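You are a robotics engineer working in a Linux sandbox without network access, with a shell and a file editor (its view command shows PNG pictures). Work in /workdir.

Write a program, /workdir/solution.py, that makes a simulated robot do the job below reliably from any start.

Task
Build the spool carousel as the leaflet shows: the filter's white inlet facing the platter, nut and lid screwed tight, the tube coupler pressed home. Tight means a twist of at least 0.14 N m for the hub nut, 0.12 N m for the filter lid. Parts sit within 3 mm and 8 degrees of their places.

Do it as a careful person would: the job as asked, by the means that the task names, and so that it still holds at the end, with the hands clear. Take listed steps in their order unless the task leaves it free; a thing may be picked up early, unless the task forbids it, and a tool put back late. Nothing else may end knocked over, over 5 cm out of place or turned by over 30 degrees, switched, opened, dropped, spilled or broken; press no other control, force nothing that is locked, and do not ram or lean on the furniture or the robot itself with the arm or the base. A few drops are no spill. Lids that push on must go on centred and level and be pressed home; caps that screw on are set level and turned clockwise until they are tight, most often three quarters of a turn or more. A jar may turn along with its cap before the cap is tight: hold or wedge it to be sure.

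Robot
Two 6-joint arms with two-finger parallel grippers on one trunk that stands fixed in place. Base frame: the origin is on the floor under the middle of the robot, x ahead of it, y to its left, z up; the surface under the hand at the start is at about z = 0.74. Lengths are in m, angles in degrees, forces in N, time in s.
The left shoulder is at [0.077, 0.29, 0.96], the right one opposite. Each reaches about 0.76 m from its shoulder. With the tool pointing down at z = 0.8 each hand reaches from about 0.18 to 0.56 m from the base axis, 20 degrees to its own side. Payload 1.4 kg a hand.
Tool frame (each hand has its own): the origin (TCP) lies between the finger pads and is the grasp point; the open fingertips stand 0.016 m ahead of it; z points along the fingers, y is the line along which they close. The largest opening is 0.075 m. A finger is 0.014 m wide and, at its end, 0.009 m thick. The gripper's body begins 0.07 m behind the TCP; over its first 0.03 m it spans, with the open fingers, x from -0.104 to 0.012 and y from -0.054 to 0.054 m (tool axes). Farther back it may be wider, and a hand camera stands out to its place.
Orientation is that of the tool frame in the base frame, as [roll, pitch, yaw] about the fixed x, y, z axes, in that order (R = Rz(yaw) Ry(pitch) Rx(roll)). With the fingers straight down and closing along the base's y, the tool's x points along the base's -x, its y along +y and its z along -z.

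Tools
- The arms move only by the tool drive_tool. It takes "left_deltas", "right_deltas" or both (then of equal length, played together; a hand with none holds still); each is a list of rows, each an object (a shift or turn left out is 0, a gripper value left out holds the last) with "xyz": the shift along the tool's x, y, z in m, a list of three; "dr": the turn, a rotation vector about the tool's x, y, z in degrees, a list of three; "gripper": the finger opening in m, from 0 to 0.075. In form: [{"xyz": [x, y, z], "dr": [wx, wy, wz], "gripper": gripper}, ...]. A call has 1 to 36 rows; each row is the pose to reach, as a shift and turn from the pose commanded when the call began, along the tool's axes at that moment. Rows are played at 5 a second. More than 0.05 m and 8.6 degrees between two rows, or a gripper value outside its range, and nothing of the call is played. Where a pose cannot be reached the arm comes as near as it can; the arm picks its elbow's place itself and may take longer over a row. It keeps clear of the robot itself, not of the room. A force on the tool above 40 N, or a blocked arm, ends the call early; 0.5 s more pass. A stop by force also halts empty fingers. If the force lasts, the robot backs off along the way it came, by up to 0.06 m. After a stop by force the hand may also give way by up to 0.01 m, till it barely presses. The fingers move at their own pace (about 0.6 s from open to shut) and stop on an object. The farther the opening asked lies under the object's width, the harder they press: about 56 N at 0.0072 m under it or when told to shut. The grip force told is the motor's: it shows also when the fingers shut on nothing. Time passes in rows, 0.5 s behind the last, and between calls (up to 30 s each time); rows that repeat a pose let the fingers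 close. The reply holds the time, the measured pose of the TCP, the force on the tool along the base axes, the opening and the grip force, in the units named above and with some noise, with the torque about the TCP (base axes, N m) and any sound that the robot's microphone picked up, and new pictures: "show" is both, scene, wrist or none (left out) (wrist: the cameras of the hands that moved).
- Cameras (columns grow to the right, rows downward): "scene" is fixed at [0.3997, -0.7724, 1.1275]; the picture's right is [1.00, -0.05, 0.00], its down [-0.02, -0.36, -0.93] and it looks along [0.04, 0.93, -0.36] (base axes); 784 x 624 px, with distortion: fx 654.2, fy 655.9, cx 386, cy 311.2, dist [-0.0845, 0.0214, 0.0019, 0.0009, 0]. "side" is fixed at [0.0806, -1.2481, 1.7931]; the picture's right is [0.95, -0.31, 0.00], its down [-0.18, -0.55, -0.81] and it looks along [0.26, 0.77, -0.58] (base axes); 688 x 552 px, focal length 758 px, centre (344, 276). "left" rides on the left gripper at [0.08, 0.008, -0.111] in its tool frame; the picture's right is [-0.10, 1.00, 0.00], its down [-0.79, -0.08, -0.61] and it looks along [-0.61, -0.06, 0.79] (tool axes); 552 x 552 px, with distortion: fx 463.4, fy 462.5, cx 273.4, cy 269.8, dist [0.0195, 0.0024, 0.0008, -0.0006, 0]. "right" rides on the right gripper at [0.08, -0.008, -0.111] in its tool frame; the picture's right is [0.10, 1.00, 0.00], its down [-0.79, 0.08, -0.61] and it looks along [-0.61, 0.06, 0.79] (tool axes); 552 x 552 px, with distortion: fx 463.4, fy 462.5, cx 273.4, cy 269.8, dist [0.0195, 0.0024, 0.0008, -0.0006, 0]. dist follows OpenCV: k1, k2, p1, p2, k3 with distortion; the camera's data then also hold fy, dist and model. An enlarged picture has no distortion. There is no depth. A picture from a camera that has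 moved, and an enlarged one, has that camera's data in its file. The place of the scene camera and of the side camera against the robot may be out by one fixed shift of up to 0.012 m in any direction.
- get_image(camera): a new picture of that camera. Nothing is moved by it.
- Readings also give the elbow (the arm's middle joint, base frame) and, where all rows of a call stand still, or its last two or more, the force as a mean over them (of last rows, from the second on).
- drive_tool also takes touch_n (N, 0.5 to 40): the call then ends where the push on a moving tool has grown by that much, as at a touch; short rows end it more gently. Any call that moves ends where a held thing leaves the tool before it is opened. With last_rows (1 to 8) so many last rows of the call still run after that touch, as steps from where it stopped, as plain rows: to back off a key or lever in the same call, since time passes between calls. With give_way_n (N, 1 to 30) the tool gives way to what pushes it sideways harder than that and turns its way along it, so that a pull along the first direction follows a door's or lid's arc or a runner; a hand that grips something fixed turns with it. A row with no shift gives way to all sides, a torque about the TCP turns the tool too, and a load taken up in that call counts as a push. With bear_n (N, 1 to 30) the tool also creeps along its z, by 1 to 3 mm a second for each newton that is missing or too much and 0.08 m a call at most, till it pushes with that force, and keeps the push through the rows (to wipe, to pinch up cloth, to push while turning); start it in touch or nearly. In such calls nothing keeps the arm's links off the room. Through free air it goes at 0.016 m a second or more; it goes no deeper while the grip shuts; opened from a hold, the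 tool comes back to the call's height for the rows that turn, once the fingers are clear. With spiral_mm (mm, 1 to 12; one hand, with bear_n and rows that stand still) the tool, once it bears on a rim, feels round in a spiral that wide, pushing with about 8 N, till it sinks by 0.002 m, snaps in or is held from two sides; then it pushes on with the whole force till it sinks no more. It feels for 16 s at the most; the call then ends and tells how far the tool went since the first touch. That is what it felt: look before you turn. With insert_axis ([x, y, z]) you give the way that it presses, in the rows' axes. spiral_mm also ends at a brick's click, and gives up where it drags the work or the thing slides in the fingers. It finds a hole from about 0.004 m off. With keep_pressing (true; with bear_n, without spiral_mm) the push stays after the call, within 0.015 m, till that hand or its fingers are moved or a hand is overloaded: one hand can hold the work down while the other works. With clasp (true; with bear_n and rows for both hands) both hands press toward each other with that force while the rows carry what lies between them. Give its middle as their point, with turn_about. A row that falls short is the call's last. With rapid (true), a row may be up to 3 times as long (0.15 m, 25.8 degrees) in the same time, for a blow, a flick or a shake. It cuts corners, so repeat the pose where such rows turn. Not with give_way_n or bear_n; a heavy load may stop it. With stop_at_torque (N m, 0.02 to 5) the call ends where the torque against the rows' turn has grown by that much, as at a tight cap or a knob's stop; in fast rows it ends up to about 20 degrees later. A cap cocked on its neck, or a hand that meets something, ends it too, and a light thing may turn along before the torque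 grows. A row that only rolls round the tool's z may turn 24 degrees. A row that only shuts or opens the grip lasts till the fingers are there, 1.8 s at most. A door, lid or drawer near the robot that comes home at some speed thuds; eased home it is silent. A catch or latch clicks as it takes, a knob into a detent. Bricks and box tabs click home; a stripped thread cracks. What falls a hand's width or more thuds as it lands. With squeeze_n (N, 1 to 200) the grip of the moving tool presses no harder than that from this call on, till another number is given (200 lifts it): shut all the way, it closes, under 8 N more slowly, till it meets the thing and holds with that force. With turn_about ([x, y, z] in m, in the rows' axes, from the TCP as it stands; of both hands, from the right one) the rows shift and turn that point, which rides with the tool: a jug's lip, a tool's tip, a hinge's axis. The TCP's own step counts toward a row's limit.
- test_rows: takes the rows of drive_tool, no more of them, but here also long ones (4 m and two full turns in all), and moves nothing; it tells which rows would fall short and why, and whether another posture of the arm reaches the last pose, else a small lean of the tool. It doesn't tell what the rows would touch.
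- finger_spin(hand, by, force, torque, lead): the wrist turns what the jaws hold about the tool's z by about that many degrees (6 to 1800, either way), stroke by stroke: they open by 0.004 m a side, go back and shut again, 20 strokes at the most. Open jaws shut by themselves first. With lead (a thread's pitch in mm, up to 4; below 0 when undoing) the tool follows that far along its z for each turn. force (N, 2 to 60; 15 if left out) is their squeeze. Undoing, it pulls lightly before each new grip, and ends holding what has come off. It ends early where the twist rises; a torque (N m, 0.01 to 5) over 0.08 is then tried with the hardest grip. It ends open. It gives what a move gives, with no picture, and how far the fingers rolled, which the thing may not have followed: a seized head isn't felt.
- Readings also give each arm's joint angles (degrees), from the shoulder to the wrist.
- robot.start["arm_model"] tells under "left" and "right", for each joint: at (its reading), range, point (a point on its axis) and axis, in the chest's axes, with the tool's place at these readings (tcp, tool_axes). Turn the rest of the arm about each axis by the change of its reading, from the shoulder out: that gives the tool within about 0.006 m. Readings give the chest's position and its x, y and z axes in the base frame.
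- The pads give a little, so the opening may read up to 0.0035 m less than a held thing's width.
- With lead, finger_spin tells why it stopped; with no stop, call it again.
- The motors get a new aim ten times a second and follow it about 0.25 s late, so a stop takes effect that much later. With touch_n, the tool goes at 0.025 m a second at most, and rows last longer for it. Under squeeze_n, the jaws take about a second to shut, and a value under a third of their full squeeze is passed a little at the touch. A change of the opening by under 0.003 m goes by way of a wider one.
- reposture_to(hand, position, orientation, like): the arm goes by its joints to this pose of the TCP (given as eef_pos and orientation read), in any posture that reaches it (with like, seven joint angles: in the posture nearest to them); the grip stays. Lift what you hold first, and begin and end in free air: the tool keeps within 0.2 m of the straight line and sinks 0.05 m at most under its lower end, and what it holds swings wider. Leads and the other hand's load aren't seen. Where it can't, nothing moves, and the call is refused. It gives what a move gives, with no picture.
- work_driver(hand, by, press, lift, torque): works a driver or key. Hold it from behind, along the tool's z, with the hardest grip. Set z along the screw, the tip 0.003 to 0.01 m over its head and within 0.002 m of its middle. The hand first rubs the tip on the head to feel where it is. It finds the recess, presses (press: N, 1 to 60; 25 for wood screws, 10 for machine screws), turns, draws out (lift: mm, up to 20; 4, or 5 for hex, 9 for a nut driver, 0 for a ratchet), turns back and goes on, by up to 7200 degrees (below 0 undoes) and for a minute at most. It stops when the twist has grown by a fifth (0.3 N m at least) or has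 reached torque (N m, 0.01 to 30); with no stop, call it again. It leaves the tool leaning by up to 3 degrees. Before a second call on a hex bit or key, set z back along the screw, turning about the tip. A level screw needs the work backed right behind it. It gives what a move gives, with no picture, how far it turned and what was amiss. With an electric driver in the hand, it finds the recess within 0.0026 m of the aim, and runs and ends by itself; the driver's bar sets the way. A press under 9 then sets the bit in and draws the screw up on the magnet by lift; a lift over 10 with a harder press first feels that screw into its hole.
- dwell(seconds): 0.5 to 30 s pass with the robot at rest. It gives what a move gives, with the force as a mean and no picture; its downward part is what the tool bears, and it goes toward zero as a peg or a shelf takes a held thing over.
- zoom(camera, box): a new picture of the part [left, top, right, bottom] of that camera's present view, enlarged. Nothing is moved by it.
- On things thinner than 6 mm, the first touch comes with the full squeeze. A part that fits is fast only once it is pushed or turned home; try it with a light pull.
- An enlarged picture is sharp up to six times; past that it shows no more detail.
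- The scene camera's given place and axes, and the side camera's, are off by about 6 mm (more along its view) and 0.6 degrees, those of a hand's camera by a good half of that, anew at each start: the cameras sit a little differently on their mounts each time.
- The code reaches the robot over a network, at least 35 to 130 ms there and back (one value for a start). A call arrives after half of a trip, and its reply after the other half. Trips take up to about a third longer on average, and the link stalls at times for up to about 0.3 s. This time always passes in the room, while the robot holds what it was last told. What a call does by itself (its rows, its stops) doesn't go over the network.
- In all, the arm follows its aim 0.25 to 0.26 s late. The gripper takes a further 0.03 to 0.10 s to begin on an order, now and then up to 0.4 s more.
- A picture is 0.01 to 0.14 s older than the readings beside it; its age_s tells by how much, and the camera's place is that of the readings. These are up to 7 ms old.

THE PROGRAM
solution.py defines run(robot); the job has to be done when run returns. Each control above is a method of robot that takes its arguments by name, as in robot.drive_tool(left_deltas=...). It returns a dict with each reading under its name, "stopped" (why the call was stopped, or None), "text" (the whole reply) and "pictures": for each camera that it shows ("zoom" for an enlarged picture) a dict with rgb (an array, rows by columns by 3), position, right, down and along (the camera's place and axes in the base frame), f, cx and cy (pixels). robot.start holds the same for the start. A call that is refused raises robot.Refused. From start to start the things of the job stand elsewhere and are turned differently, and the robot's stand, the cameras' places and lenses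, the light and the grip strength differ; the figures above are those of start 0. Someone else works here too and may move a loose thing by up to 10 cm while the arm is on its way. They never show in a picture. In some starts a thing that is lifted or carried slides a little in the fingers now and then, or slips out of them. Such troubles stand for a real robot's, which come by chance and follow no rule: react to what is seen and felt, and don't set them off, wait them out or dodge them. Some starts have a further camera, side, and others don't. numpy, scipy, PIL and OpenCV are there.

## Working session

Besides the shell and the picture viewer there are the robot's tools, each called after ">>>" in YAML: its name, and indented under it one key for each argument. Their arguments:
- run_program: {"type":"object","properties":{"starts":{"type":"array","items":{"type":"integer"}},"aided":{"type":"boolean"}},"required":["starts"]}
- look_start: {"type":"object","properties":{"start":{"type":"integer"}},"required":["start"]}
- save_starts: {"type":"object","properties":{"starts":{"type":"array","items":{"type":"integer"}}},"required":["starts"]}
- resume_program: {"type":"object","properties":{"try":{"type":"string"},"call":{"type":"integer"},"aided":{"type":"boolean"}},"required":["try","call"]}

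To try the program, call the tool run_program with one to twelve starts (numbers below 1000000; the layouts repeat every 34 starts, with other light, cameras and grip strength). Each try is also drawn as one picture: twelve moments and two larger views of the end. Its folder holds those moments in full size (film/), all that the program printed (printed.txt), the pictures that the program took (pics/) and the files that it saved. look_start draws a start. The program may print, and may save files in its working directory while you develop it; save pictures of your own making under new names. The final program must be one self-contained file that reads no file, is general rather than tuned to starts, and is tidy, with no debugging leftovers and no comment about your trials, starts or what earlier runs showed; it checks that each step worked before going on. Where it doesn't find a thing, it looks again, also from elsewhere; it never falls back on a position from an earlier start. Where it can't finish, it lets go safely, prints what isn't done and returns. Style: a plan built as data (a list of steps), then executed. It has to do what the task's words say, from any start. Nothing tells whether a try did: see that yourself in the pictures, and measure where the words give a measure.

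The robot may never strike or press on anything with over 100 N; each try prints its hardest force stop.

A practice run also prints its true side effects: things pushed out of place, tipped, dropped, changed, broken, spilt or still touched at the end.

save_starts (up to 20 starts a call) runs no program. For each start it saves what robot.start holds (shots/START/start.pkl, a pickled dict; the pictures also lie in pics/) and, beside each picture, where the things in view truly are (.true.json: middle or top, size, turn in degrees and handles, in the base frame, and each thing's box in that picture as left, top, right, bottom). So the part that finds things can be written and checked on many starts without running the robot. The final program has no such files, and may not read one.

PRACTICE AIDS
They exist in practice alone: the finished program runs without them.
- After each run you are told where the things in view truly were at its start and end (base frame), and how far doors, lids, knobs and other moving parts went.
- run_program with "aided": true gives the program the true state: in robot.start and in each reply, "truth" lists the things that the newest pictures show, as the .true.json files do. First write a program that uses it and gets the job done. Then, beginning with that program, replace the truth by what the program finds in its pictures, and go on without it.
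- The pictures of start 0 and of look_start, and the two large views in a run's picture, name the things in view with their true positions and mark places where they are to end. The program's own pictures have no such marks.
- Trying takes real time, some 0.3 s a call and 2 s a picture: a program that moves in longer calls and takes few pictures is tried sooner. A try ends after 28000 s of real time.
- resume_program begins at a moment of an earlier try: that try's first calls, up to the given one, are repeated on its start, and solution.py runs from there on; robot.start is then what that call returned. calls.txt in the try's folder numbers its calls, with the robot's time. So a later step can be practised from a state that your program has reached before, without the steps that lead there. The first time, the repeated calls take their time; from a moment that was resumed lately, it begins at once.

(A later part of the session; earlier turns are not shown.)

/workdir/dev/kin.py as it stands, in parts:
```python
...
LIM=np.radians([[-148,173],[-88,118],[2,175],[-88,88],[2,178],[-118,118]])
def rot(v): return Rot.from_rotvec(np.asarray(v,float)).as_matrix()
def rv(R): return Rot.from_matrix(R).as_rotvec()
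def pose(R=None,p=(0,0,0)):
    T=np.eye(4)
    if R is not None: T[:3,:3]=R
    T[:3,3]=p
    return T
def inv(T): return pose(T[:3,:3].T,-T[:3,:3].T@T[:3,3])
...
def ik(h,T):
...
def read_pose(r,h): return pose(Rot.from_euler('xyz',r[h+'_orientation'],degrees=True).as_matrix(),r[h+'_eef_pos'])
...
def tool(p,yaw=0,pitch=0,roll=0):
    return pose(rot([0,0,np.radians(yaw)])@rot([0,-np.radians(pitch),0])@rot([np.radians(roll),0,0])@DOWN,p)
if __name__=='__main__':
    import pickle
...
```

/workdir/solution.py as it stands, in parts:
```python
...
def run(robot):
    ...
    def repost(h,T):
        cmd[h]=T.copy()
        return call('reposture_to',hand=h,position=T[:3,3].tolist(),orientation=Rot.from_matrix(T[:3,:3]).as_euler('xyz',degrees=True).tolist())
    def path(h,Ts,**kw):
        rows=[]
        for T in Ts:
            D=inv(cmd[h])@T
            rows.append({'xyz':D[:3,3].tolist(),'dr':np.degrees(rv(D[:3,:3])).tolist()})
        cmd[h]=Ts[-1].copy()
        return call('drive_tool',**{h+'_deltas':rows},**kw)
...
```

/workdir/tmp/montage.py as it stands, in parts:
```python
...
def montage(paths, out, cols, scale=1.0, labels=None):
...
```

View /workdir/tmp/a.png

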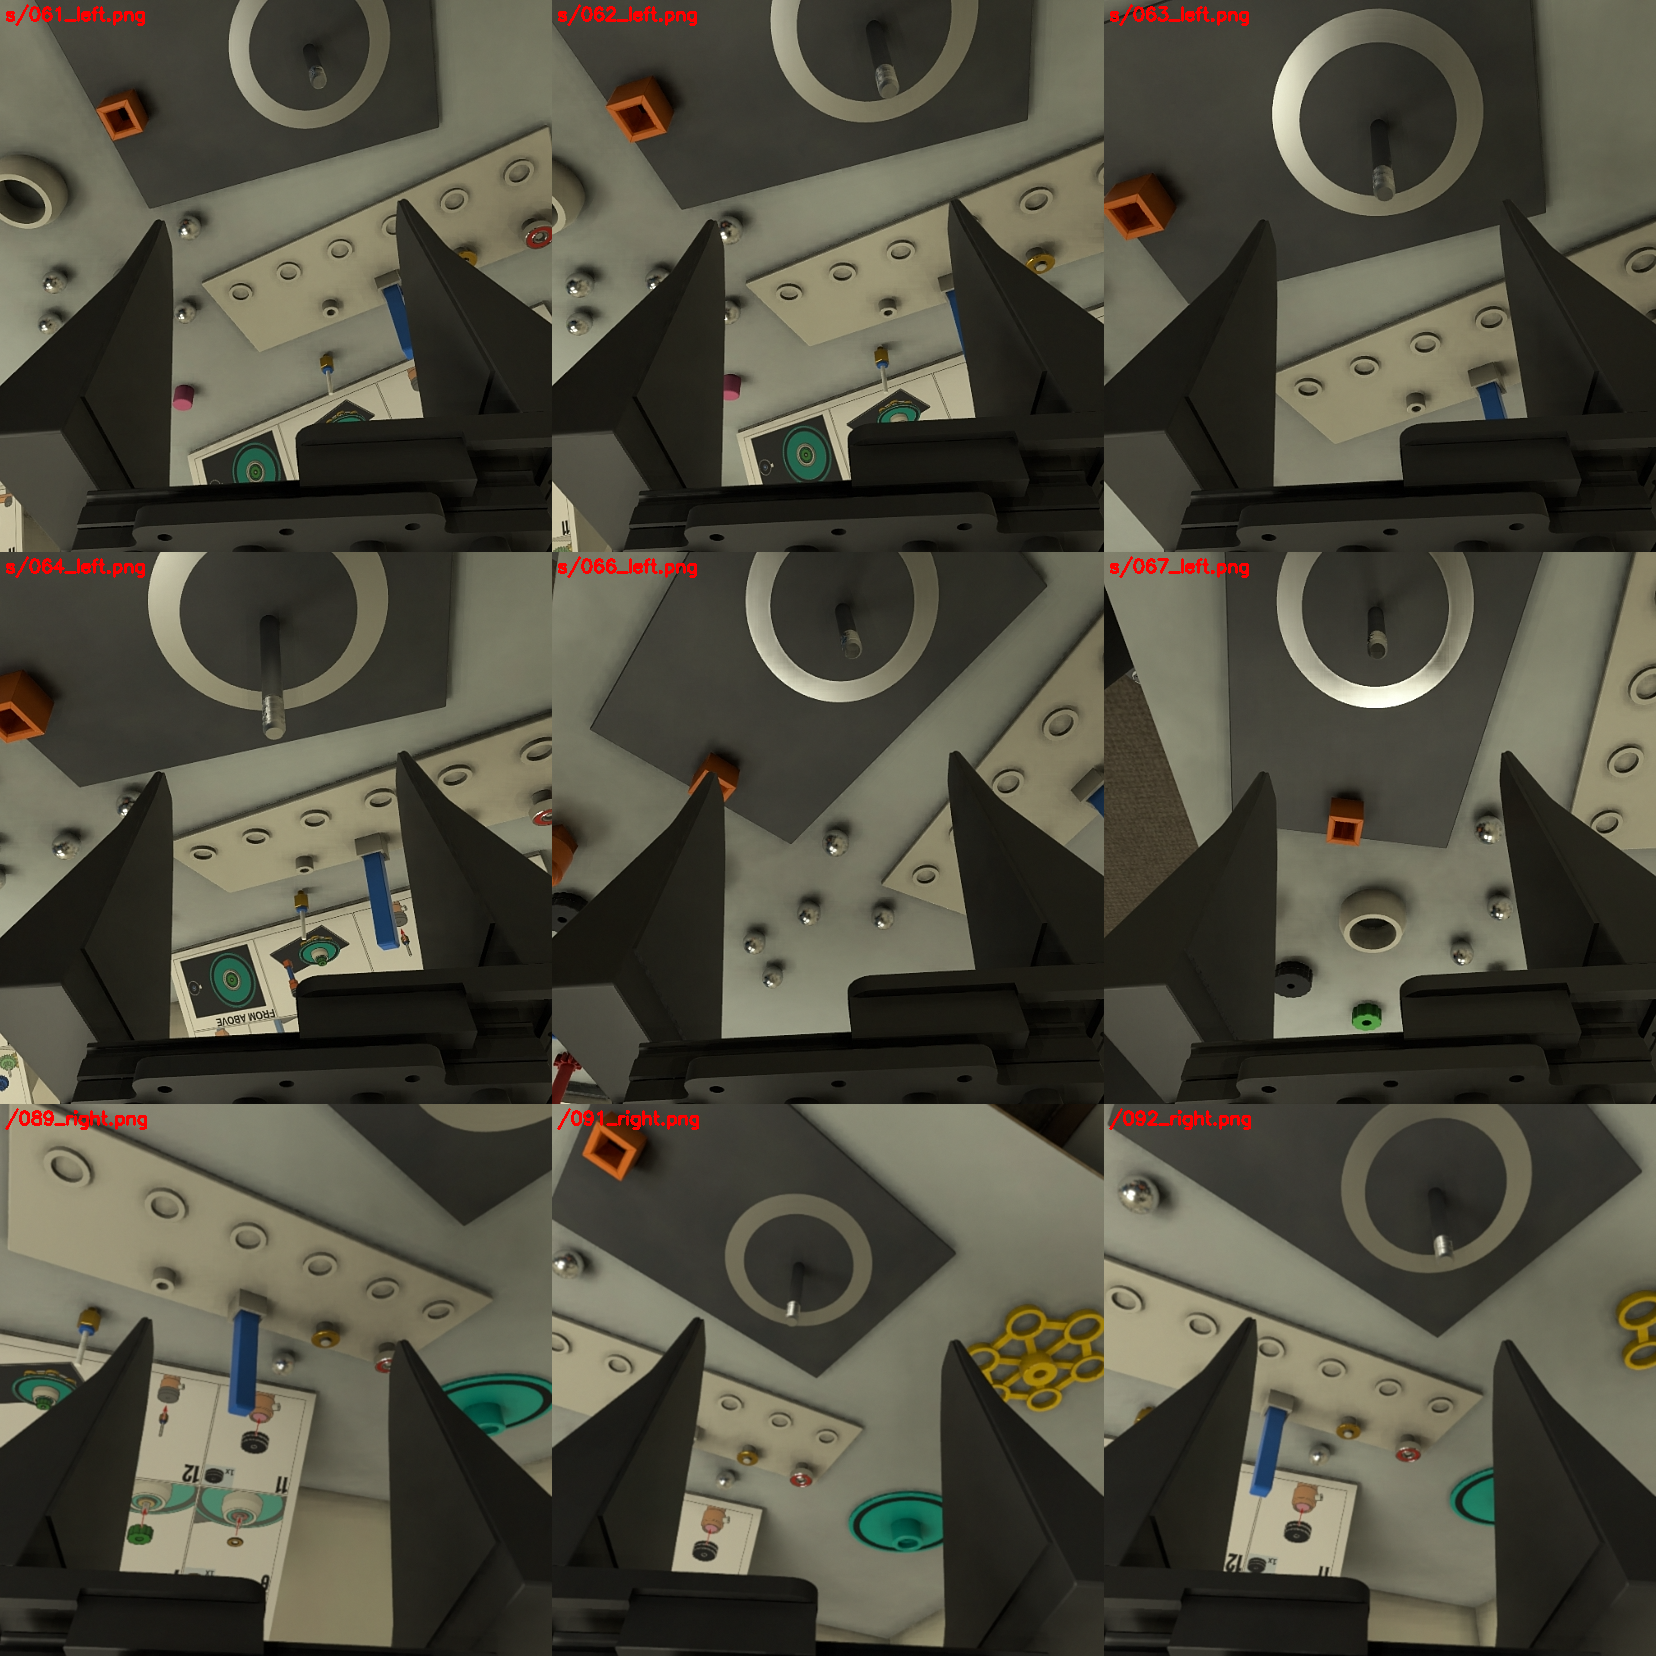

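```bash
cd /workdir/dev; cat /workdir/runs/005_start0/calls.txt | tail -28 | tr '\n' ';'; cat > vis0.py <<'E'
"""development edge fitter with free geometry parameters (bundle adjustment)"""
import numpy as np, cv2, json
from kin import *
class Pic:
    def __init__(s,d,rgb):
        s.rgb=rgb;s.f=d['f'];s.fy=d.get('fy',d['f']);s.cx=d['cx'];s.cy=d['cy'];s.dist=np.array(d.get('dist',[0]*5),float)
        U,_,V=np.linalg.svd(np.array([d['right'],d['down'],d['along']]).T)
        s.T=pose(U@V,d['position']);s.img=cv2.GaussianBlur(rgb.astype(np.float32),(0,0),0.6)
    def project(s,P):
        z=np.maximum(P[:,2],1e-3);x=P[:,0]/z;y=P[:,1]/z;k1,k2,p1,p2,k3=s.dist
        r2=np.minimum(x*x+y*y,2);g=1+r2*(k1+r2*(k2+r2*k3))
        return np.stack([s.f*(x*g+2*p1*x*y+p2*(r2+2*x*x))+s.cx,s.fy*(y*g+p1*(r2+2*y*y)+2*p2*x*y)+s.cy],1)
    def ray(s,uv):
        K=np.array([[s.f,0,s.cx],[0,s.fy,s.cy],[0,0,1]])
        n=cv2.undistortPoints(np.asarray(uv,float).reshape(-1,1,2),K,s.dist)[:,0]
        return np.c_[n,np.ones(len(n))]
def load(path):
    return Pic(json.load(open(path[:-3]+'json')),cv2.imread(path)[:,:,::-1].copy())
def xf(T,P): return P@T[:3,:3].T+T[:3,3]
def twist(x): return pose(rot(x[3:]),x[:3])
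def circle(r,z,n=48,c=(0,0)):
    a=(np.arange(n)+.5)*2*np.pi/n
    return np.c_[c[0]+r*np.cos(a),c[1]+r*np.sin(a),np.full(n,z)],np.c_[-np.sin(a),np.cos(a),0*a]
def line(a,b,n=10):
    a=np.array(a,float);b=np.array(b,float);t=np.linspace(.08,.92,n)[:,None]
    return a+(b-a)*t,np.tile((b-a)/np.linalg.norm(b-a),(n,1))
def side(eye,r0,z0,r1,z1,n=8,c=(0,0)):
    e=eye-[c[0],c[1],0];rho=np.hypot(e[0],e[1]);az=np.arctan2(e[1],e[0])
    re=r0+(r1-r0)*(e[2]-z0)/(z1-z0);d=np.arccos(np.clip(re/rho,-1,1))
    o=[line([c[0]+r0*np.cos(a),c[1]+r0*np.sin(a),z0],[c[0]+r1*np.cos(a),c[1]+r1*np.sin(a),z1],n) for a in(az-d,az+d)]
    return np.vstack([o[0][0],o[1][0]]),np.vstack([o[0][1],o[1][1]])
def rect(x0,x1,y0,y1,z,n=10):
    C=[(x0,y0,z),(x1,y0,z),(x1,y1,z),(x0,y1,z)];o=[line(C[i],C[(i+1)%4],n) for i in range(4)]
    return np.vstack([a for a,b in o]),np.vstack([b for a,b in o])
def visible(P,eye,inside,L=.09,step=.0005):
    d=eye-P;d/=np.linalg.norm(d,axis=1,keepdims=True);t=np.arange(.0008,L,step)
    Q=P[:,None]+d[:,None]*t[None,:,None]
    return ~inside(Q).any(1)
def edges(pic,uv,n,R,K=3,thr=2.0,tang=1.5):
    t=np.arange(-R-1,R+1.01,.5,dtype=np.float32);tn=np.c_[-n[:,1],n[:,0]];prof=0
    for o in(-tang,0,tang):
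        X=(uv+o*tn)[:,None]+n[:,None]*t[None,:,None]
        prof=prof+cv2.remap(pic.img,X[...,0].astype(np.float32),X[...,1].astype(np.float32),cv2.INTER_CUBIC,borderMode=cv2.BORDER_REPLICATE)/3
    g=np.linalg.norm(prof[:,2:]-prof[:,:-2],axis=2)/3**.5;t=t[1:-1]
    a,b,c=g[:,:-2],g[:,1:-1],g[:,2:]
    pk=np.where((b>a)&(b>=c)&(b>thr),b,0);off=t[1:-1]+.25*(a-c)/np.minimum(a-2*b+c,-1e-6)
    i=np.argsort(-pk,1)[:,:K]
    return np.take_along_axis(off,i,1),np.take_along_axis(pk,i,1)
def normals(pic,T,P,D):
    uv=pic.project(xf(T,P));d=pic.project(xf(T,P+1e-4*D))-uv;d/=np.linalg.norm(d,axis=1,keepdims=True)+1e-12
    return uv,np.c_[d[:,1],-d[:,0]]
def shift_search(pic,uv,n,R=50):
    g=cv2.GaussianBlur(np.sqrt(pic.img.mean(2)),(0,0),1.5);gx=np.pad(cv2.Sobel(g,-1,1,0)/8,R);gy=np.pad(cv2.Sobel(g,-1,0,1)/8,R)
    S=0
    for (u,v),m in zip(uv.round().astype(int),n):
        if 0<=u<g.shape[1] and 0<=v<g.shape[0]:
            w=(slice(v,v+2*R+1),slice(u,u+2*R+1));S=S+np.minimum(np.abs(gx[w]*m[0]+gy[w]*m[1]),.25)
    j,i=np.unravel_index(S.argmax(),S.shape);return np.array([i-R,j-R])
def draw(pic,uv,ok=None,sc=2):
    im=cv2.resize(pic.rgb[:,:,::-1].copy(),None,fx=sc,fy=sc,interpolation=cv2.INTER_CUBIC)
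    for k,p in enumerate(uv):
        if np.abs(p).max()<3000: cv2.circle(im,tuple(int(round(x*8)) for x in (p+.5)*sc-.5),10,(0,255,0) if ok is None or ok[k] else (0,0,255),-1,cv2.LINE_AA,3)
    return im
E
cat > cal1.py <<'E'
import glob,sys,pickle
from vis0 import *
sys.path.insert(0,'../tmp');from montage import montage
np.set_printoptions(precision=2,suppress=True,linewidth=170)
G0=dict(x0=-.072,t=.004,ri=.034,ro=.046,sx=.12,sw=.010,sh=.024,si=.0075,ra=.004,zt=.066)
names=list(G0)
def model(G,eye):
    o=[circle(G['ri'],G['t'],72),circle(G['ro'],G['t'],72),rect(G['x0'],G['x0']+.212,-.072,.072,G['t'],24),
       rect(G['sx']-G['sw'],G['sx']+G['sw'],-G['sw'],G['sw'],G['sh'],6),side(eye,G['ra'],.01,G['ra'],.05,8)]
    for a in(-1,1):
        for b in(-1,1): o.append(line([G['sx']+a*G['sw'],b*G['sw'],G['t']],[G['sx']+a*G['sw'],b*G['sw'],G['sh']],5))
    o.append(rect(G['sx']-G['sw'],G['sx']+G['sw'],-G['sw'],G['sw'],G['t'],6))
    P=np.vstack([a for a,b in o]);D=np.vstack([b for a,b in o]);ids=np.concatenate([[i]*len(a) for i,(a,b) in enumerate(o)])
    return P,D,ids
def inside(G):
    return lambda Q:((np.hypot(Q[...,0],Q[...,1])<G['ra']-2e-4)&(Q[...,2]<.067))|((abs(Q[...,0]-G['sx'])<G['sw']-1e-4)&(abs(Q[...,1])<G['sw']-1e-4)&(Q[...,2]<G['sh']))
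def handmask(pics):
    A=np.array([p.img.mean(2) for p in pics]);m=(A.std(0)<12)&(A.max(0)<110)
    return cv2.dilate(cv2.morphologyEx(m.astype(np.uint8),cv2.MORPH_OPEN,np.ones((5,5))),np.ones((11,11)))
def run(d,B,G,freeG=True,its=(14,8,5,3,2,2,1.5,1.5)):
    fs=[f for f in sorted(glob.glob(d+'/pics/*.png')) if ('left' in f or 'right' in f)]
    pics=[load(f) for f in fs];H=['left' if 'left' in f else 'right' for f in fs]
    mask={h:handmask([p for p,x in zip(pics,H) if x==h]) for h in set(H)}
    Ts=[]
    def free(k,uv):
        u=uv.round().astype(int);ok=(u>3).all(1)&(u<548).all(1);u=np.clip(u,0,551);return ok&(mask[H[k]][u[:,1],u[:,0]]==0)
    for k,p in enumerate(pics):
        T=inv(p.T)@B;eye=inv(T)[:3,3];P,D,ids=model(G,eye);uv,n=normals(p,T,P,D);ok=free(k,uv)&visible(P,eye,inside(G))
        if ok.sum()>30:
            s=shift_search(p,uv[ok],n[ok],45);T=pose(rot([-s[1]/p.f*.9,s[0]/p.f*.9,0]))@T
        Ts.append(T)
    for it,R in enumerate(its):
        M=[];S=np.zeros((len(names),)*2);gs=np.zeros(len(names));st=[]
        for k,p in enumerate(pics):
            T=Ts[k];eye=inv(T)[:3,3];P,D,ids=model(G,eye);uv,n=normals(p,T,P,D);ok=free(k,uv)&visible(P,eye,inside(G))
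            off,pk=edges(p,uv,n,max(R,2)*1.5)
            w=np.minimum(pk,12)*np.exp(-off**2/2/R**2);j=w.argmax(1);r=off[np.arange(len(j)),j];ok&=w.max(1)>0.5
            J=np.array([((p.project(xf(twist(e*1e-5)@T,P))-uv)*n).sum(1)/1e-5 for e in np.eye(6)]).T
            JG=np.array([((p.project(xf(T,model({**G,nm:G[nm]+1e-5},eye)[0]))-uv)*n).sum(1)/1e-5 for nm in names]).T
            wt=ok/(1+(r/(R*.3))**2)/.3**2
            A=J.T@(J*wt[:,None])+np.diag([1/.02**2]*3+[1/.1**2]*3)*(R*R);Bm=J.T@(JG*wt[:,None]);g=J.T@(wt*r)
            Ai=np.linalg.inv(A);S+=JG.T@(JG*wt[:,None])-Bm.T@Ai@Bm;gs+=JG.T@(wt*r)-Bm.T@Ai@g
            M.append((Ai,Bm,g));st.append((ok.sum(),np.median(abs(r[ok])) if ok.any() else 9,Ai,uv,ok))
        dG=np.linalg.solve(S+np.eye(len(names))*1e6,gs)*(freeG and it>0)
        for nm,x in zip(names,dG): G[nm]+=x
        for k,(Ai,Bm,g) in enumerate(M): Ts[k]=twist(Ai@(g-Bm@dG))@Ts[k]
    return fs,pics,H,Ts,st
if __name__=='__main__':
    yaw=np.radians(-102);Rb=rot([0,0,yaw]);B=pose(Rb,np.array([.362,.027,.74])+Rb@[-.034,0,0])
    G=dict(G0)
    for _ in range(2):
        fs,pics,H,Ts,st=run('../runs/005_start0',B,G);print({k:round(v*1e3,2) for k,v in G.items()})
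    out=[]
    for f,p,h,T,s in zip(fs,pics,H,Ts,st):
        C=B@inv(T)
        print(f[-14:],s[0],'%.2f'%s[1],'dp',(C[:3,3]-p.T[:3,3])*1e3,'dr',np.degrees(rv(C[:3,:3]@p.T[:3,:3].T)),'sd',np.degrees(np.sqrt(np.diag(s[2])[3:])))
        out.append((f,h,p.T,C,s[0],s[1],s[2]))
    pickle.dump(out,open('cal_005.pkl','wb'))
    montage([draw(pics[k],st[k][3][st[k][4]],None,1.5) for k in(4,14)],'../tmp/a.png',2)
E
python3 cal1.py
```

```text
50 45.5 s drive_tool;51 46.4 s drive_tool;52 47.2 s drive_tool;53 48.4 s drive_tool;54 49.6 s drive_tool;55 50.9 s drive_tool;56 52.3 s drive_tool;57 54.4 s drive_tool;58 56.0 s drive_tool;59 59.4 s drive_tool;60 61.5 s drive_tool;61 64.4 s drive_tool;62 66.1 s drive_tool;63 67.8 s drive_tool;64 69.6 s drive_tool;65 71.1 s drive_tool;66 73.6 s drive_tool;67 76.2 s drive_tool;68 77.5 s drive_tool;69 78.9 s drive_tool;70 80.9 s drive_tool;71 82.6 s drive_tool;72 86.0 s drive_tool;73 88.1 s drive_tool;74 90.9 s drive_tool;75 92.5 s drive_tool;76 94.4 s drive_tool;77 95.8 s drive_tool;{'x0': np.float64(-71.92), 't': np.float64(2.91), 'ri': np.float64(36.08), 'ro': np.float64(48.25), 'sx': np.float64(120.46), 'sw': np.float64(10.23), 'sh': np.float64(22.95), 'si': np.float64(7.5), 'ra': np.float64(3.8), 'zt': np.float64(66.0)}
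{'x0': np.float64(-71.89), 't': np.float64(3.34), 'ri': np.float64(36.09), 'ro': np.float64(48.25), 'sx': np.float64(120.48), 'sw': np.float64(10.23), 'sh': np.float64(23.38), 'si': np.float64(7.5), 'ra': np.float64(3.8), 'zt': np.float64(66.0)}
s/000_left.png 249 0.11 dp [-6.03 -6.05 -1.57] dr [ 0.91 -1.63  2.17] sd [0.07 0.08 0.03]
/000_right.png 239 0.15 dp [ -4.42   2.77 -10.71] dr [-0.62 -0.12 -3.6 ] sd [0.09 0.06 0.04]
s/061_left.png 225 0.10 dp [-6.64 -7.1  -0.07] dr [ 0.99 -1.5   2.2 ] sd [0.08 0.05 0.02]
s/062_left.png 194 0.09 dp [-7.44 -6.06 -0.43] dr [ 0.67 -1.21  2.44] sd [0.06 0.04 0.02]
s/063_left.png 246 0.11 dp [-8.32 -7.17 -0.21] dr [ 0.96 -1.71  2.1 ] sd [0.06 0.03 0.02]
s/064_left.png 188 0.12 dp [-7.86 -4.92 -0.7 ] dr [ 0.13 -0.98  2.5 ] sd [0.05 0.03 0.02]
s/066_left.png 198 0.06 dp [-9.28 -3.3   2.02] dr [ 0.95 -1.63  2.4 ] sd [0.07 0.04 0.03]
s/067_left.png 223 0.06 dp [-8.92  0.36  3.22] dr [ 0.89 -1.43  2.3 ] sd [0.04 0.04 0.03]
s/068_left.png 259 0.08 dp [-4.23 -9.58 -2.02] dr [ 1.34 -1.51  1.95] sd [0.05 0.04 0.02]
s/070_left.png 205 0.07 dp [ 0.05 -7.91 -2.19] dr [ 1.38 -1.44  1.89] sd [0.06 0.06 0.03]
s/071_left.png 211 0.09 dp [-6.5  -7.97 -2.91] dr [ 0.48 -2.2   2.18] sd [0.06 0.04 0.02]
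s/072_left.png 228 0.07 dp [-7.45 -6.97  1.84] dr [ 1.64 -0.89  2.02] sd [0.06 0.04 0.02]
s/074_left.png 3 0.02 dp [-1.42  0.29 -0.69] dr [-0.72  0.67  1.76] sd [2.66 3.06 2.25]
s/075_left.png 283 0.11 dp [-7.97 -4.57 -1.46] dr [ 0.53 -1.7   2.27] sd [0.05 0.05 0.02]
s/076_left.png 197 0.11 dp [-8.57 -6.94 -0.14] dr [ 0.56 -1.22  2.14] sd [0.06 0.04 0.02]
/079_right.png 190 0.10 dp [-3.1   0.95 -7.43] dr [-0.4   0.75 -3.64] sd [0.07 0.06 0.03]
/080_right.png 203 0.10 dp [-2.52  1.73 -8.16] dr [-1.08  0.13 -3.79] sd [0.07 0.06 0.03]
/081_right.png 172 0.15 dp [-2.29  0.46 -8.92] dr [ 0.06  0.99 -3.64] sd [0.05 0.06 0.03]
/083_right.png 199 0.07 dp [-7.79 -1.08 -7.14] dr [-1.01  0.18 -3.53] sd [0.05 0.06 0.04]
/084_right.png 201 0.07 dp [-6.97 -6.75 -7.61] dr [-1.19  0.3  -3.87] sd [0.05 0.06 0.03]
/085_right.png 262 0.09 dp [-0.63  3.39 -9.33] dr [-1.08  0.32 -3.39] sd [0.05 0.03 0.02]
/087_right.png 217 0.12 dp [  3.26   0.94 -10.82] dr [-1.01  0.15 -3.33] sd [0.06 0.04 0.02]
/088_right.png 215 0.09 dp [-5.47  3.2  -5.34] dr [-1.49  1.12 -3.44] sd [0.06 0.05 0.03]
/089_right.png 31 0.04 dp [-3.39  1.45 -8.66] dr [ 0.83  1.46 -3.08] sd [0.29 0.3  0.34]
/091_right.png 280 0.13 dp [-4.22  0.52 -8.86] dr [-0.83  0.06 -3.66] sd [0.05 0.04 0.03]
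/092_right.png 186 0.09 dp [-4.32  2.38 -7.24] dr [-0.46  0.74 -3.57] sd [0.07 0.07 0.03]
```

View /workdir/tmp/a.png

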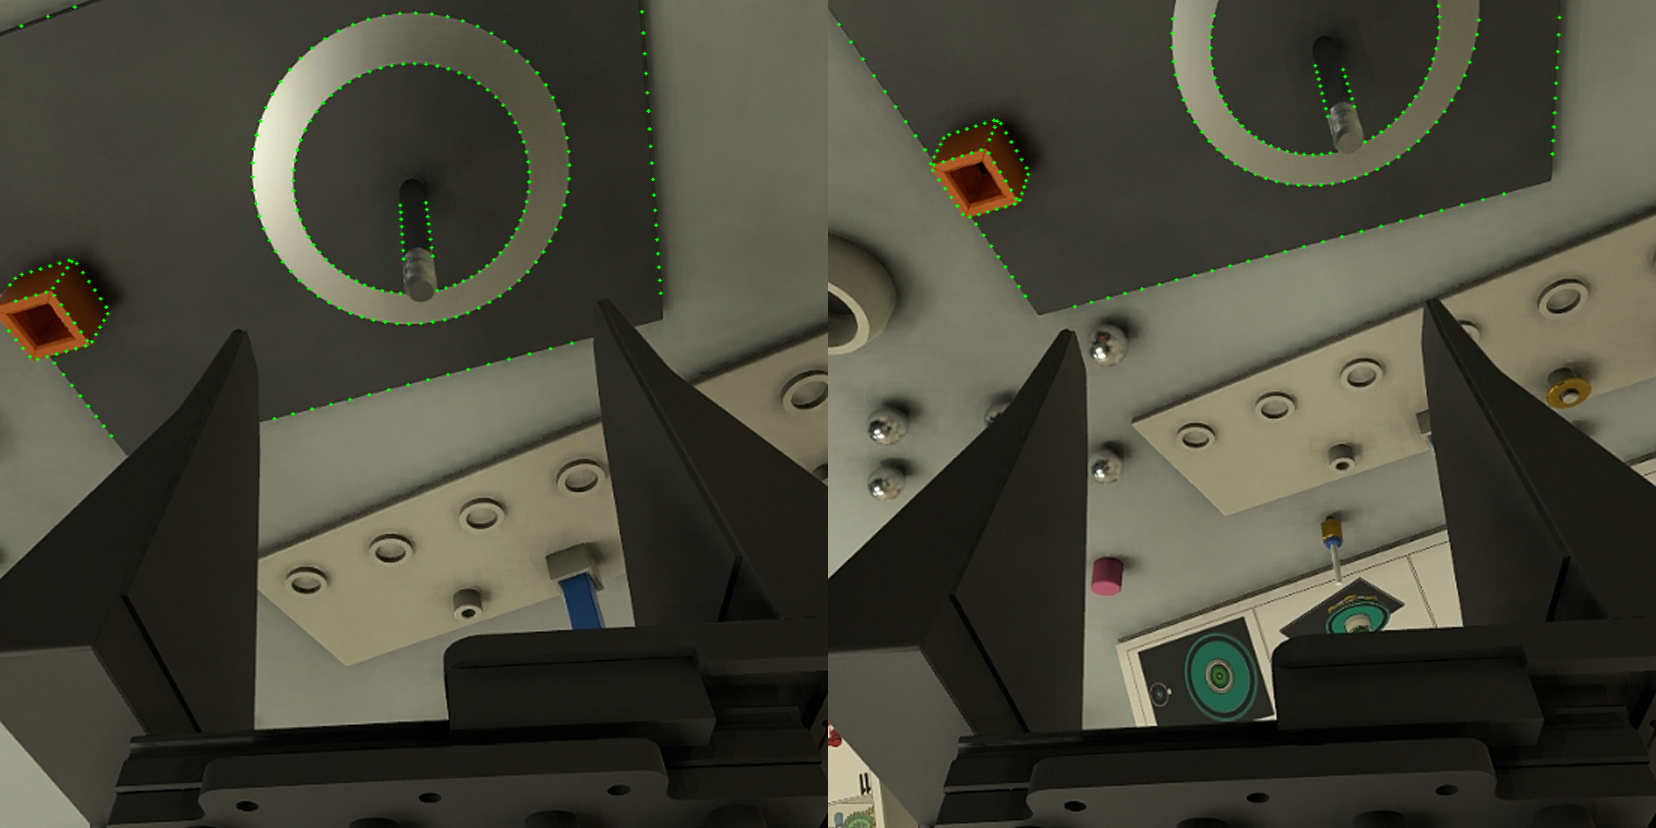

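```bash
cd /workdir/dev; cat > cal2.py <<'E'
import pickle
from vis0 import *
from scipy.optimize import least_squares
np.set_printoptions(precision=2,suppress=True,linewidth=170)
out=pickle.load(open('cal_005.pkl','rb'))
log=[l for l in pickle.load(open('../runs/005_start0/log.pkl','rb')) if l[1].get('show')]
out=[o for o in out if '000_' not in o[0]]
assert len(log)==len(out)
for h in('left','right'):
    D=[]
    for l,o in zip(log,out):
        if o[1]!=h or o[4]<100: continue
        T=read_pose(l[2],h);D.append((ik(h,T),ik(h,l[3][h]),inv(T)@o[2],o[3]))
    def grav(q):
        T,ps,ax=fk(h,q,True);g=np.array([0,0,-9.81])
        m=[(1,(ps[1]+ps[2])/2,1.4),(2,(ps[2]+ps[3])/2,1.0),(3,ps[4],.45),(4,ps[5],.35),(5,xf(T,np.array([[-.044,0,-.08]]))[0],.7)]
        return np.array([sum(ax[j]@np.cross(c-ps[j],g*mm) for k,c,mm in m if k>=j) for j in range(6)])
    for use in ([],['g'],['b'],['g','b'],['l'],['g','l']):
        def res(x,raw=False):
            r=[]
            for q,qc,X,C in D:
                dq=x[:6].copy()
                if 'g' in use: dq+=x[12:18]*grav(q)*.3
                if 'b' in use: dq+=x[18:24]*np.tanh((qc-q)/np.radians(.1))
                if 'l' in use: dq+=x[18:24]*(qc-q)*100
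                E=fk(h,q+dq)@X@twist(x[6:12]);e=inv(C)@E
                w=rv(e[:3,:3]);r.append(np.r_[(e[:3,3]+np.cross(w,[0,0,.2]))*1e3,np.degrees(w)])
            r=np.array(r)
            if raw: return r
            return np.r_[(r/[.3,.3,.3,.1,.1,.1]).ravel(),x[:6]/.04,x[6:9]/.003,x[9:12]/.007,x[12:]/.01]
        x=least_squares(res,np.zeros(24)).x;r=res(x,True)
        print(h,use,'rms',np.sqrt((r**2).mean(0)),'off',np.degrees(x[:6]),'cam',x[6:9]*1e3,np.degrees(x[9:12]),'\n      g',np.degrees(x[12:18])*.3,'b',np.degrees(x[18:]))
    print(np.array([np.r_[np.degrees(qc-q),grav(q)] for q,qc,X,C in D]))
E
python3 cal2.py
```

```text
left [] rms [0.73 0.29 0.46 0.12 0.1  0.17] off [ 0.67 -0.25  0.86 -1.02  1.78  2.77] cam [-1.61  0.24 -4.13] [-0.09  0.02 -0.03] 
      g [0. 0. 0. 0. 0. 0.] b [0. 0. 0. 0. 0. 0.]
left ['g'] rms [0.71 0.29 0.38 0.1  0.1  0.17] off [ 0.67 -0.64  0.16 -0.9   1.76  2.77] cam [-1.62 -0.32 -3.36] [-0.11  0.03 -0.02] 
      g [-0.    0.03  0.12  0.27  0.01  0.  ] b [0. 0. 0. 0. 0. 0.]
left ['b'] rms [0.23 0.26 0.41 0.09 0.07 0.06] off [ 0.65 -0.3   1.02 -1.04  1.74  2.77] cam [-2.01  0.8  -3.93] [-0.18 -0.01  0.01] 
      g [ 0.  0.  0.  0. -0. -0.] b [-0.14 -0.02 -0.02 -0.05 -0.09 -0.09]
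left ['g', 'b'] rms [0.24 0.25 0.33 0.08 0.07 0.06] off [ 0.64 -0.75  0.14 -1.01  1.7   2.77] cam [-2.02  0.59 -3.51] [-0.19  0.03  0.03] 
      g [ 0.    0.04  0.17  0.14  0.1  -0.  ] b [-0.14 -0.03 -0.01 -0.03 -0.09 -0.09]
left ['l'] rms [0.34 0.26 0.42 0.09 0.07 0.08] off [ 0.66 -0.29  0.98 -1.    1.79  2.76] cam [-2.07  0.58 -3.94] [-0.16 -0.03 -0.02] 
      g [-0. -0. -0.  0.  0.  0.] b [-0.29  0.01  0.02 -0.02 -0.12 -0.13]
left ['g', 'l'] rms [0.35 0.26 0.33 0.08 0.07 0.08] off [ 0.66 -0.74  0.24 -0.94  1.75  2.76] cam [-2.08  0.23 -3.38] [-0.17 -0.    0.  ] 
      g [ 0.    0.04  0.13  0.18  0.04 -0.  ] b [-0.29  0.    0.02 -0.01 -0.13 -0.13]
[[ 0.35  1.14 -1.24  0.24  0.17  0.55  0.   10.71  5.11  0.18  0.    0.  ]
 [ 0.37 -0.7   0.74 -0.55  0.41  0.34  0.    9.97  5.29  0.46 -0.03 -0.  ]
 [-0.26  0.77 -0.88  0.81 -0.56 -0.46  0.   10.31  4.9   0.2  -0.01 -0.  ]
 [ 0.22 -0.41  0.12 -0.3   0.61  0.16  0.    8.6   5.1   0.75 -0.05  0.  ]
 [ 0.32  1.33 -2.06  1.23 -0.27 -0.28  0.   10.68  5.09  0.19 -0.   -0.  ]
 [ 0.13 -0.76 -0.18  0.23 -0.27 -0.57  0.   10.51  5.03  0.15 -0.    0.  ]
 [-0.16 -0.8   0.45 -0.51 -0.12  0.45  0.   10.49  5.03  0.15 -0.   -0.  ]
 [-0.22 -1.13  0.78 -0.45 -0.07  0.28  0.    9.71  4.96  0.15 -0.    0.  ]
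 [ 0.3   1.01 -1.06  0.25  0.56 -0.36  0.   11.18  4.96  0.02 -0.17  0.  ]
 [-0.14 -0.63  0.03 -0.06 -0.4  -0.44  0.   10.6   5.09  0.23  0.18  0.  ]
 [ 0.31 -0.65  0.03  0.98 -0.18  0.52  0.    8.19  5.2   0.33 -0.02  0.  ]
 [-0.04  0.28 -0.32 -0.17  0.38  0.05  0.    9.86  5.3   0.47 -0.03 -0.  ]]
right [] rms [0.91 0.57 0.56 0.1  0.13 0.17] off [-0.36 -0.35  1.24  0.04  0.56  3.15] cam [ 0.17 -5.08  4.42] [0.06 0.01 0.13] 
      g [0. 0. 0. 0. 0. 0.] b [0. 0. 0. 0. 0. 0.]
right ['g'] rms [0.9  0.6  0.5  0.09 0.13 0.18] off [-0.36 -0.59  1.63  0.1   0.55  3.15] cam [ 0.17 -5.49  4.98] [0.05 0.   0.12] 
      g [-0.    0.02 -0.09  0.24  0.1   0.  ] b [0. 0. 0. 0. 0. 0.]
right ['b'] rms [0.54 0.44 0.45 0.1  0.09 0.1 ] off [-0.37 -0.27  1.38 -0.04  0.53  3.15] cam [ 0.32 -4.29  3.86] [-0.04  0.03  0.13] 
      g [-0.  0.  0.  0.  0.  0.] b [-0.11 -0.05 -0.01  0.05 -0.09 -0.04]
right ['g', 'b'] rms [0.51 0.49 0.31 0.09 0.08 0.1 ] off [-0.37 -1.12  0.46  0.06  0.49  3.15] cam [ 0.37 -4.78  4.74] [-0.04 -0.    0.11] 
      g [-0.    0.07  0.17  0.11  0.14 -0.  ] b [-0.11 -0.07 -0.03  0.04 -0.1  -0.04]
right ['l'] rms [0.46 0.37 0.44 0.1  0.08 0.08] off [-0.34 -0.3   1.4  -0.08  0.56  3.17] cam [ 0.29 -4.29  3.94] [-0.    0.03  0.14] 
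      g [-0.  0. -0. -0.  0.  0.] b [-0.29 -0.04 -0.05 -0.   -0.13 -0.06]
right ['g', 'l'] rms [0.46 0.38 0.3  0.09 0.06 0.08] off [-0.34 -1.21  0.29  0.    0.53  3.17] cam [ 0.32 -4.75  4.81] [-0.    0.01  0.12] 
      g [-0.    0.07  0.21  0.08  0.08 -0.  ] b [-0.28 -0.06 -0.07 -0.03 -0.14 -0.06]
[[-0.05  0.61 -0.03 -0.21  0.4   0.07  0.   11.09  5.4   0.48 -0.04 -0.  ]
 [ 0.38  0.64  0.17 -0.42 -0.37  0.68  0.   12.74  5.11  0.19 -0.    0.  ]
 [ 0.31 -0.87  0.41 -0.34  0.68  0.46  0.   11.06  5.42  0.7  -0.09 -0.  ]
 [-0.18  1.57 -1.81  0.89 -0.17 -0.48  0.   12.05  5.13  0.19 -0.    0.  ]
 [ 0.26 -1.2   0.7  -0.51 -0.18 -0.45  0.   11.9   5.09  0.14 -0.   -0.  ]
 [-0.23 -1.01  0.4  -0.11 -0.06  0.48  0.   11.66  5.1   0.15 -0.   -0.  ]
 [-0.15 -1.3   0.86 -0.66  0.01  0.55  0.   10.82  5.04  0.14  0.   -0.  ]
 [-0.12  0.95 -0.73  0.28 -0.56 -0.5   0.   11.57  5.26  0.31  0.17  0.  ]
 [ 0.23  1.5  -2.08  1.13 -0.46  0.65  0.   10.78  5.27  0.33 -0.04 -0.  ]
 [-0.02  0.64  0.56 -0.44  0.29 -0.26  0.   11.11  5.42  0.49 -0.04 -0.  ]]
```

```bash
cd /workdir/dev
cat > wrap.py <<'E'
import time,pickle
from kin import *
np.set_printoptions(precision=2,suppress=True,linewidth=170)
class W:
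    def __init__(s,robot): s.robot=robot;s.log=[];s.cmd={}
    def call(s,name,**kw):
        t=time.time();r=getattr(s.robot,name)(**kw)
        s.log.append((name,kw,r,{h:c.copy() for h,c in s.cmd.items()},time.time()-t));return r
    def repost(s,h,T):
        s.cmd[h]=T.copy()
        return s.call('reposture_to',hand=h,position=T[:3,3].tolist(),orientation=Rot.from_matrix(T[:3,:3]).as_euler('xyz',degrees=True).tolist())
    def path(s,h,Ts,grip=None,**kw):
        rows=[]
        for T in Ts:
            D=inv(s.cmd[h])@T
            rows.append({'xyz':D[:3,3].tolist(),'dr':np.degrees(rv(D[:3,:3])).tolist()})
            if grip is not None: rows[-1]['gripper']=grip
        s.cmd[h]=Ts[-1].copy()
        return s.call('drive_tool',**{h+'_deltas':rows},**kw)
    def move(s,h,T,hold=0,**kw):
        C=s.cmd[h];d=T[:3,3]-C[:3,3];w=rv(T[:3,:3]@C[:3,:3].T)
        n=int(max(np.linalg.norm(d)/.04,np.degrees(np.linalg.norm(w))/8))+1
        return s.path(h,[pose(rot(w*k/n)@C[:3,:3],C[:3,3]+d*k/n) for k in range(1,n+1)]+[T]*hold,**kw)
    def save(s): pickle.dump(s.log,open('log.pkl','wb'))
def feasible(h,T,m=3):
    q=ik(h,T);m=np.radians(m)
    return q is not None and (q>LIM[:,0]+m).all() and (q<LIM[:,1]-m).all() and q[2]>np.radians(25)
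E
python3 - <<'E'
from vis0 import *
p=load('../shots/10/pics/000_scene.png')
for uv,z in (((415,420),.753),((445,450),.74)):
    d=p.T[:3,:3]@p.ray(uv)[0];print(p.T[:3,3]+d*(z-p.T[2,3])/d[2])
for t in json.load(open('../shots/10/pics/000_scene.true.json'))['things']: print(t['name'],t['centre'],t['yaw'])
E
```

```text
[ 0.39849727 -0.05803706  0.753     ]
[ 0.41245877 -0.10459601  0.74      ]
carousel base [0.315, 0.081, 0.773] -90.0
ball cage [0.297, 0.373, 0.749] 137.0
steel ball [0.564, 0.096, 0.749] -91.0
steel ball [0.207, 0.123, 0.749] 139.0
steel ball [0.317, -0.084, 0.749] -128.0
steel ball [0.533, -0.12, 0.749] 139.0
steel ball [0.365, -0.254, 0.749] 76.0
steel ball [0.37, 0.219, 0.749] 126.0
spool platter [0.462, 0.341, 0.753] -90.0
ball bearing [0.516, 0.205, 0.759] -90.0
hub adapter [0.317, -0.166, 0.751] -6.0
brass washer [0.516, 0.15, 0.757] -90.0
filter post [0.516, 0.09, 0.786] -90.0
filter housing [0.234, -0.168, 0.759] -175.0
felt wiper [0.379, -0.202, 0.749] 112.0
hub nut [0.242, -0.102, 0.746] -27.0
```

```bash
cd /workdir; cat > solution.py <<'E'
import sys
sys.path.insert(0,'/workdir/dev')
from wrap import *
from vis0 import Pic,xf
def run(robot):
    w=W(robot)
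    HOME={'left':tool([.3,.33,.95],0,10),'right':tool([.3,-.33,.95],0,10)}
    for h in HOME: w.repost(h,HOME[h])
    # friction identification
    h='left';T0=tool([.37,.2,.88],-10,10);w.move(h,T0,hold=8);q0=ik(h,T0);sg=np.array([1,1,-1,1,1,1])
    def step(tag,x,hold):
        q=q0+np.radians(x)*sg;r=w.move(h,fk(h,q),hold=hold)
        print(tag,'%.2f'%x,r['t'],np.degrees(ik(h,read_pose(r,h))-q0)*sg,r[h+'_wrist_force'],r[h+'_torque'])
    step('pre',-3,10)
    for x in np.arange(-2.9,-1.6,.1): step('up',x,6)
    for x in np.arange(-1.9,-4.2,-.2): step('dn',x,6)
    step('big',2,0)
    for k in range(5): step('wait',2,0)
    step('big',-2,0)
    for k in range(5): step('wait',-2,0)
    parts={'cage':[.297,.373,.749],'platter':[.462,.341,.755],'bearing':[.516,.205,.759],'washer':[.516,.15,.757],'post':[.516,.09,.80],'ball':[.37,.219,.749],
      'socket':[.315,-.005,.76],'axle':[.315,.115,.795],'adapter':[.317,-.166,.751],'housing':[.234,-.168,.759],'felt':[.379,-.202,.749],'nut':[.242,-.102,.746],'lid':[.398,-.058,.747],'coupler':[.412,-.1,.76]}
    size={'cage':.13,'platter':.15,'post':.11,'adapter':.08,'housing':.07,'coupler':.07}
    for h in HOME:
        s=SIDE[h];X=inv(read_pose(robot.start,h))@Pic(robot.start['pictures'][h],robot.start['pictures'][h]['rgb']).T
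        def look(p,dist,yaw,pitch):
            T=tool([0,0,0],yaw,pitch);T[:3,3]=np.array(p)-xf(T@X,np.array([[0,-.18*dist,dist]]))[0];return T
        for yaw,pitch,roll in((-30,0,0),(-90,-15,0),(30,-15,0),(70,0,0),(-30,25,0),(-60,10,0),(-30,-20,0)):
            T=look([.315,.08,.744],.24,yaw*s,pitch)
            if feasible(h,T): w.move(h,T,hold=2,show='wrist');w.log[-1][1]['tag']='cal'
        for g in(.075,.05,.025,.01,0):
            r=w.path(h,[w.cmd[h]]*5,grip=g,show='wrist');w.log[-1][1]['tag']='finger'
            w.call('zoom',camera=h,box=[140,170,420,330]);w.log[-1][1]['tag']='finger'
        w.path(h,[w.cmd[h]]*3,grip=.075)
        for n,p in parts.items():
            if (p[1]>0)!=(h=='left'): continue
            az=np.degrees(np.arctan2(p[1]-.3*s,p[0]-.06));k=0
            for pitch,dy in((-15,0),(5,-50),(25,0),(5,50),(10,0)):
                T=look(p,.21 if n not in('post','axle') else .19,az+dy,pitch)
                if not feasible(h,T) or T[2,3]<.8 or k>=3 or T[0,3]>.56: continue
                k+=1
                U=w.cmd[h].copy();U[2,3]=max(U[2,3],.87)
                if feasible(h,U): w.move(h,U)
                U=T.copy();U[2,3]=max(U[2,3],.87)
                if feasible(h,U): w.move(h,U)
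                if np.hypot(T[0,3]-.516,T[1,3]-.09)<.09: T[2,3]=max(T[2,3],.86)
                if np.hypot(T[0,3]-.315,T[1,3]-.115)<.07: T[2,3]=max(T[2,3],.835)
                r=w.move(h,T,hold=2,show='wrist');w.log[-1][1]['tag']=n
                pc=r['pictures'][h];P=Pic(pc,pc['rgb']);c=xf(inv(P.T),np.array([p]));uv=P.project(c)[0];R=(size.get(n,.045)/2+.012)/c[0,2]*P.f
                w.call('zoom',camera=h,box=[int(np.clip(v,0,551)) for v in(uv[0]-R,uv[1]-R,uv[0]+R,uv[1]+R)]);w.log[-1][1]['tag']=n
        U=w.cmd[h].copy();U[2,3]=.9;w.move(h,U);w.move(h,HOME[h])
    w.save()
E
```

```text
(no output)
```

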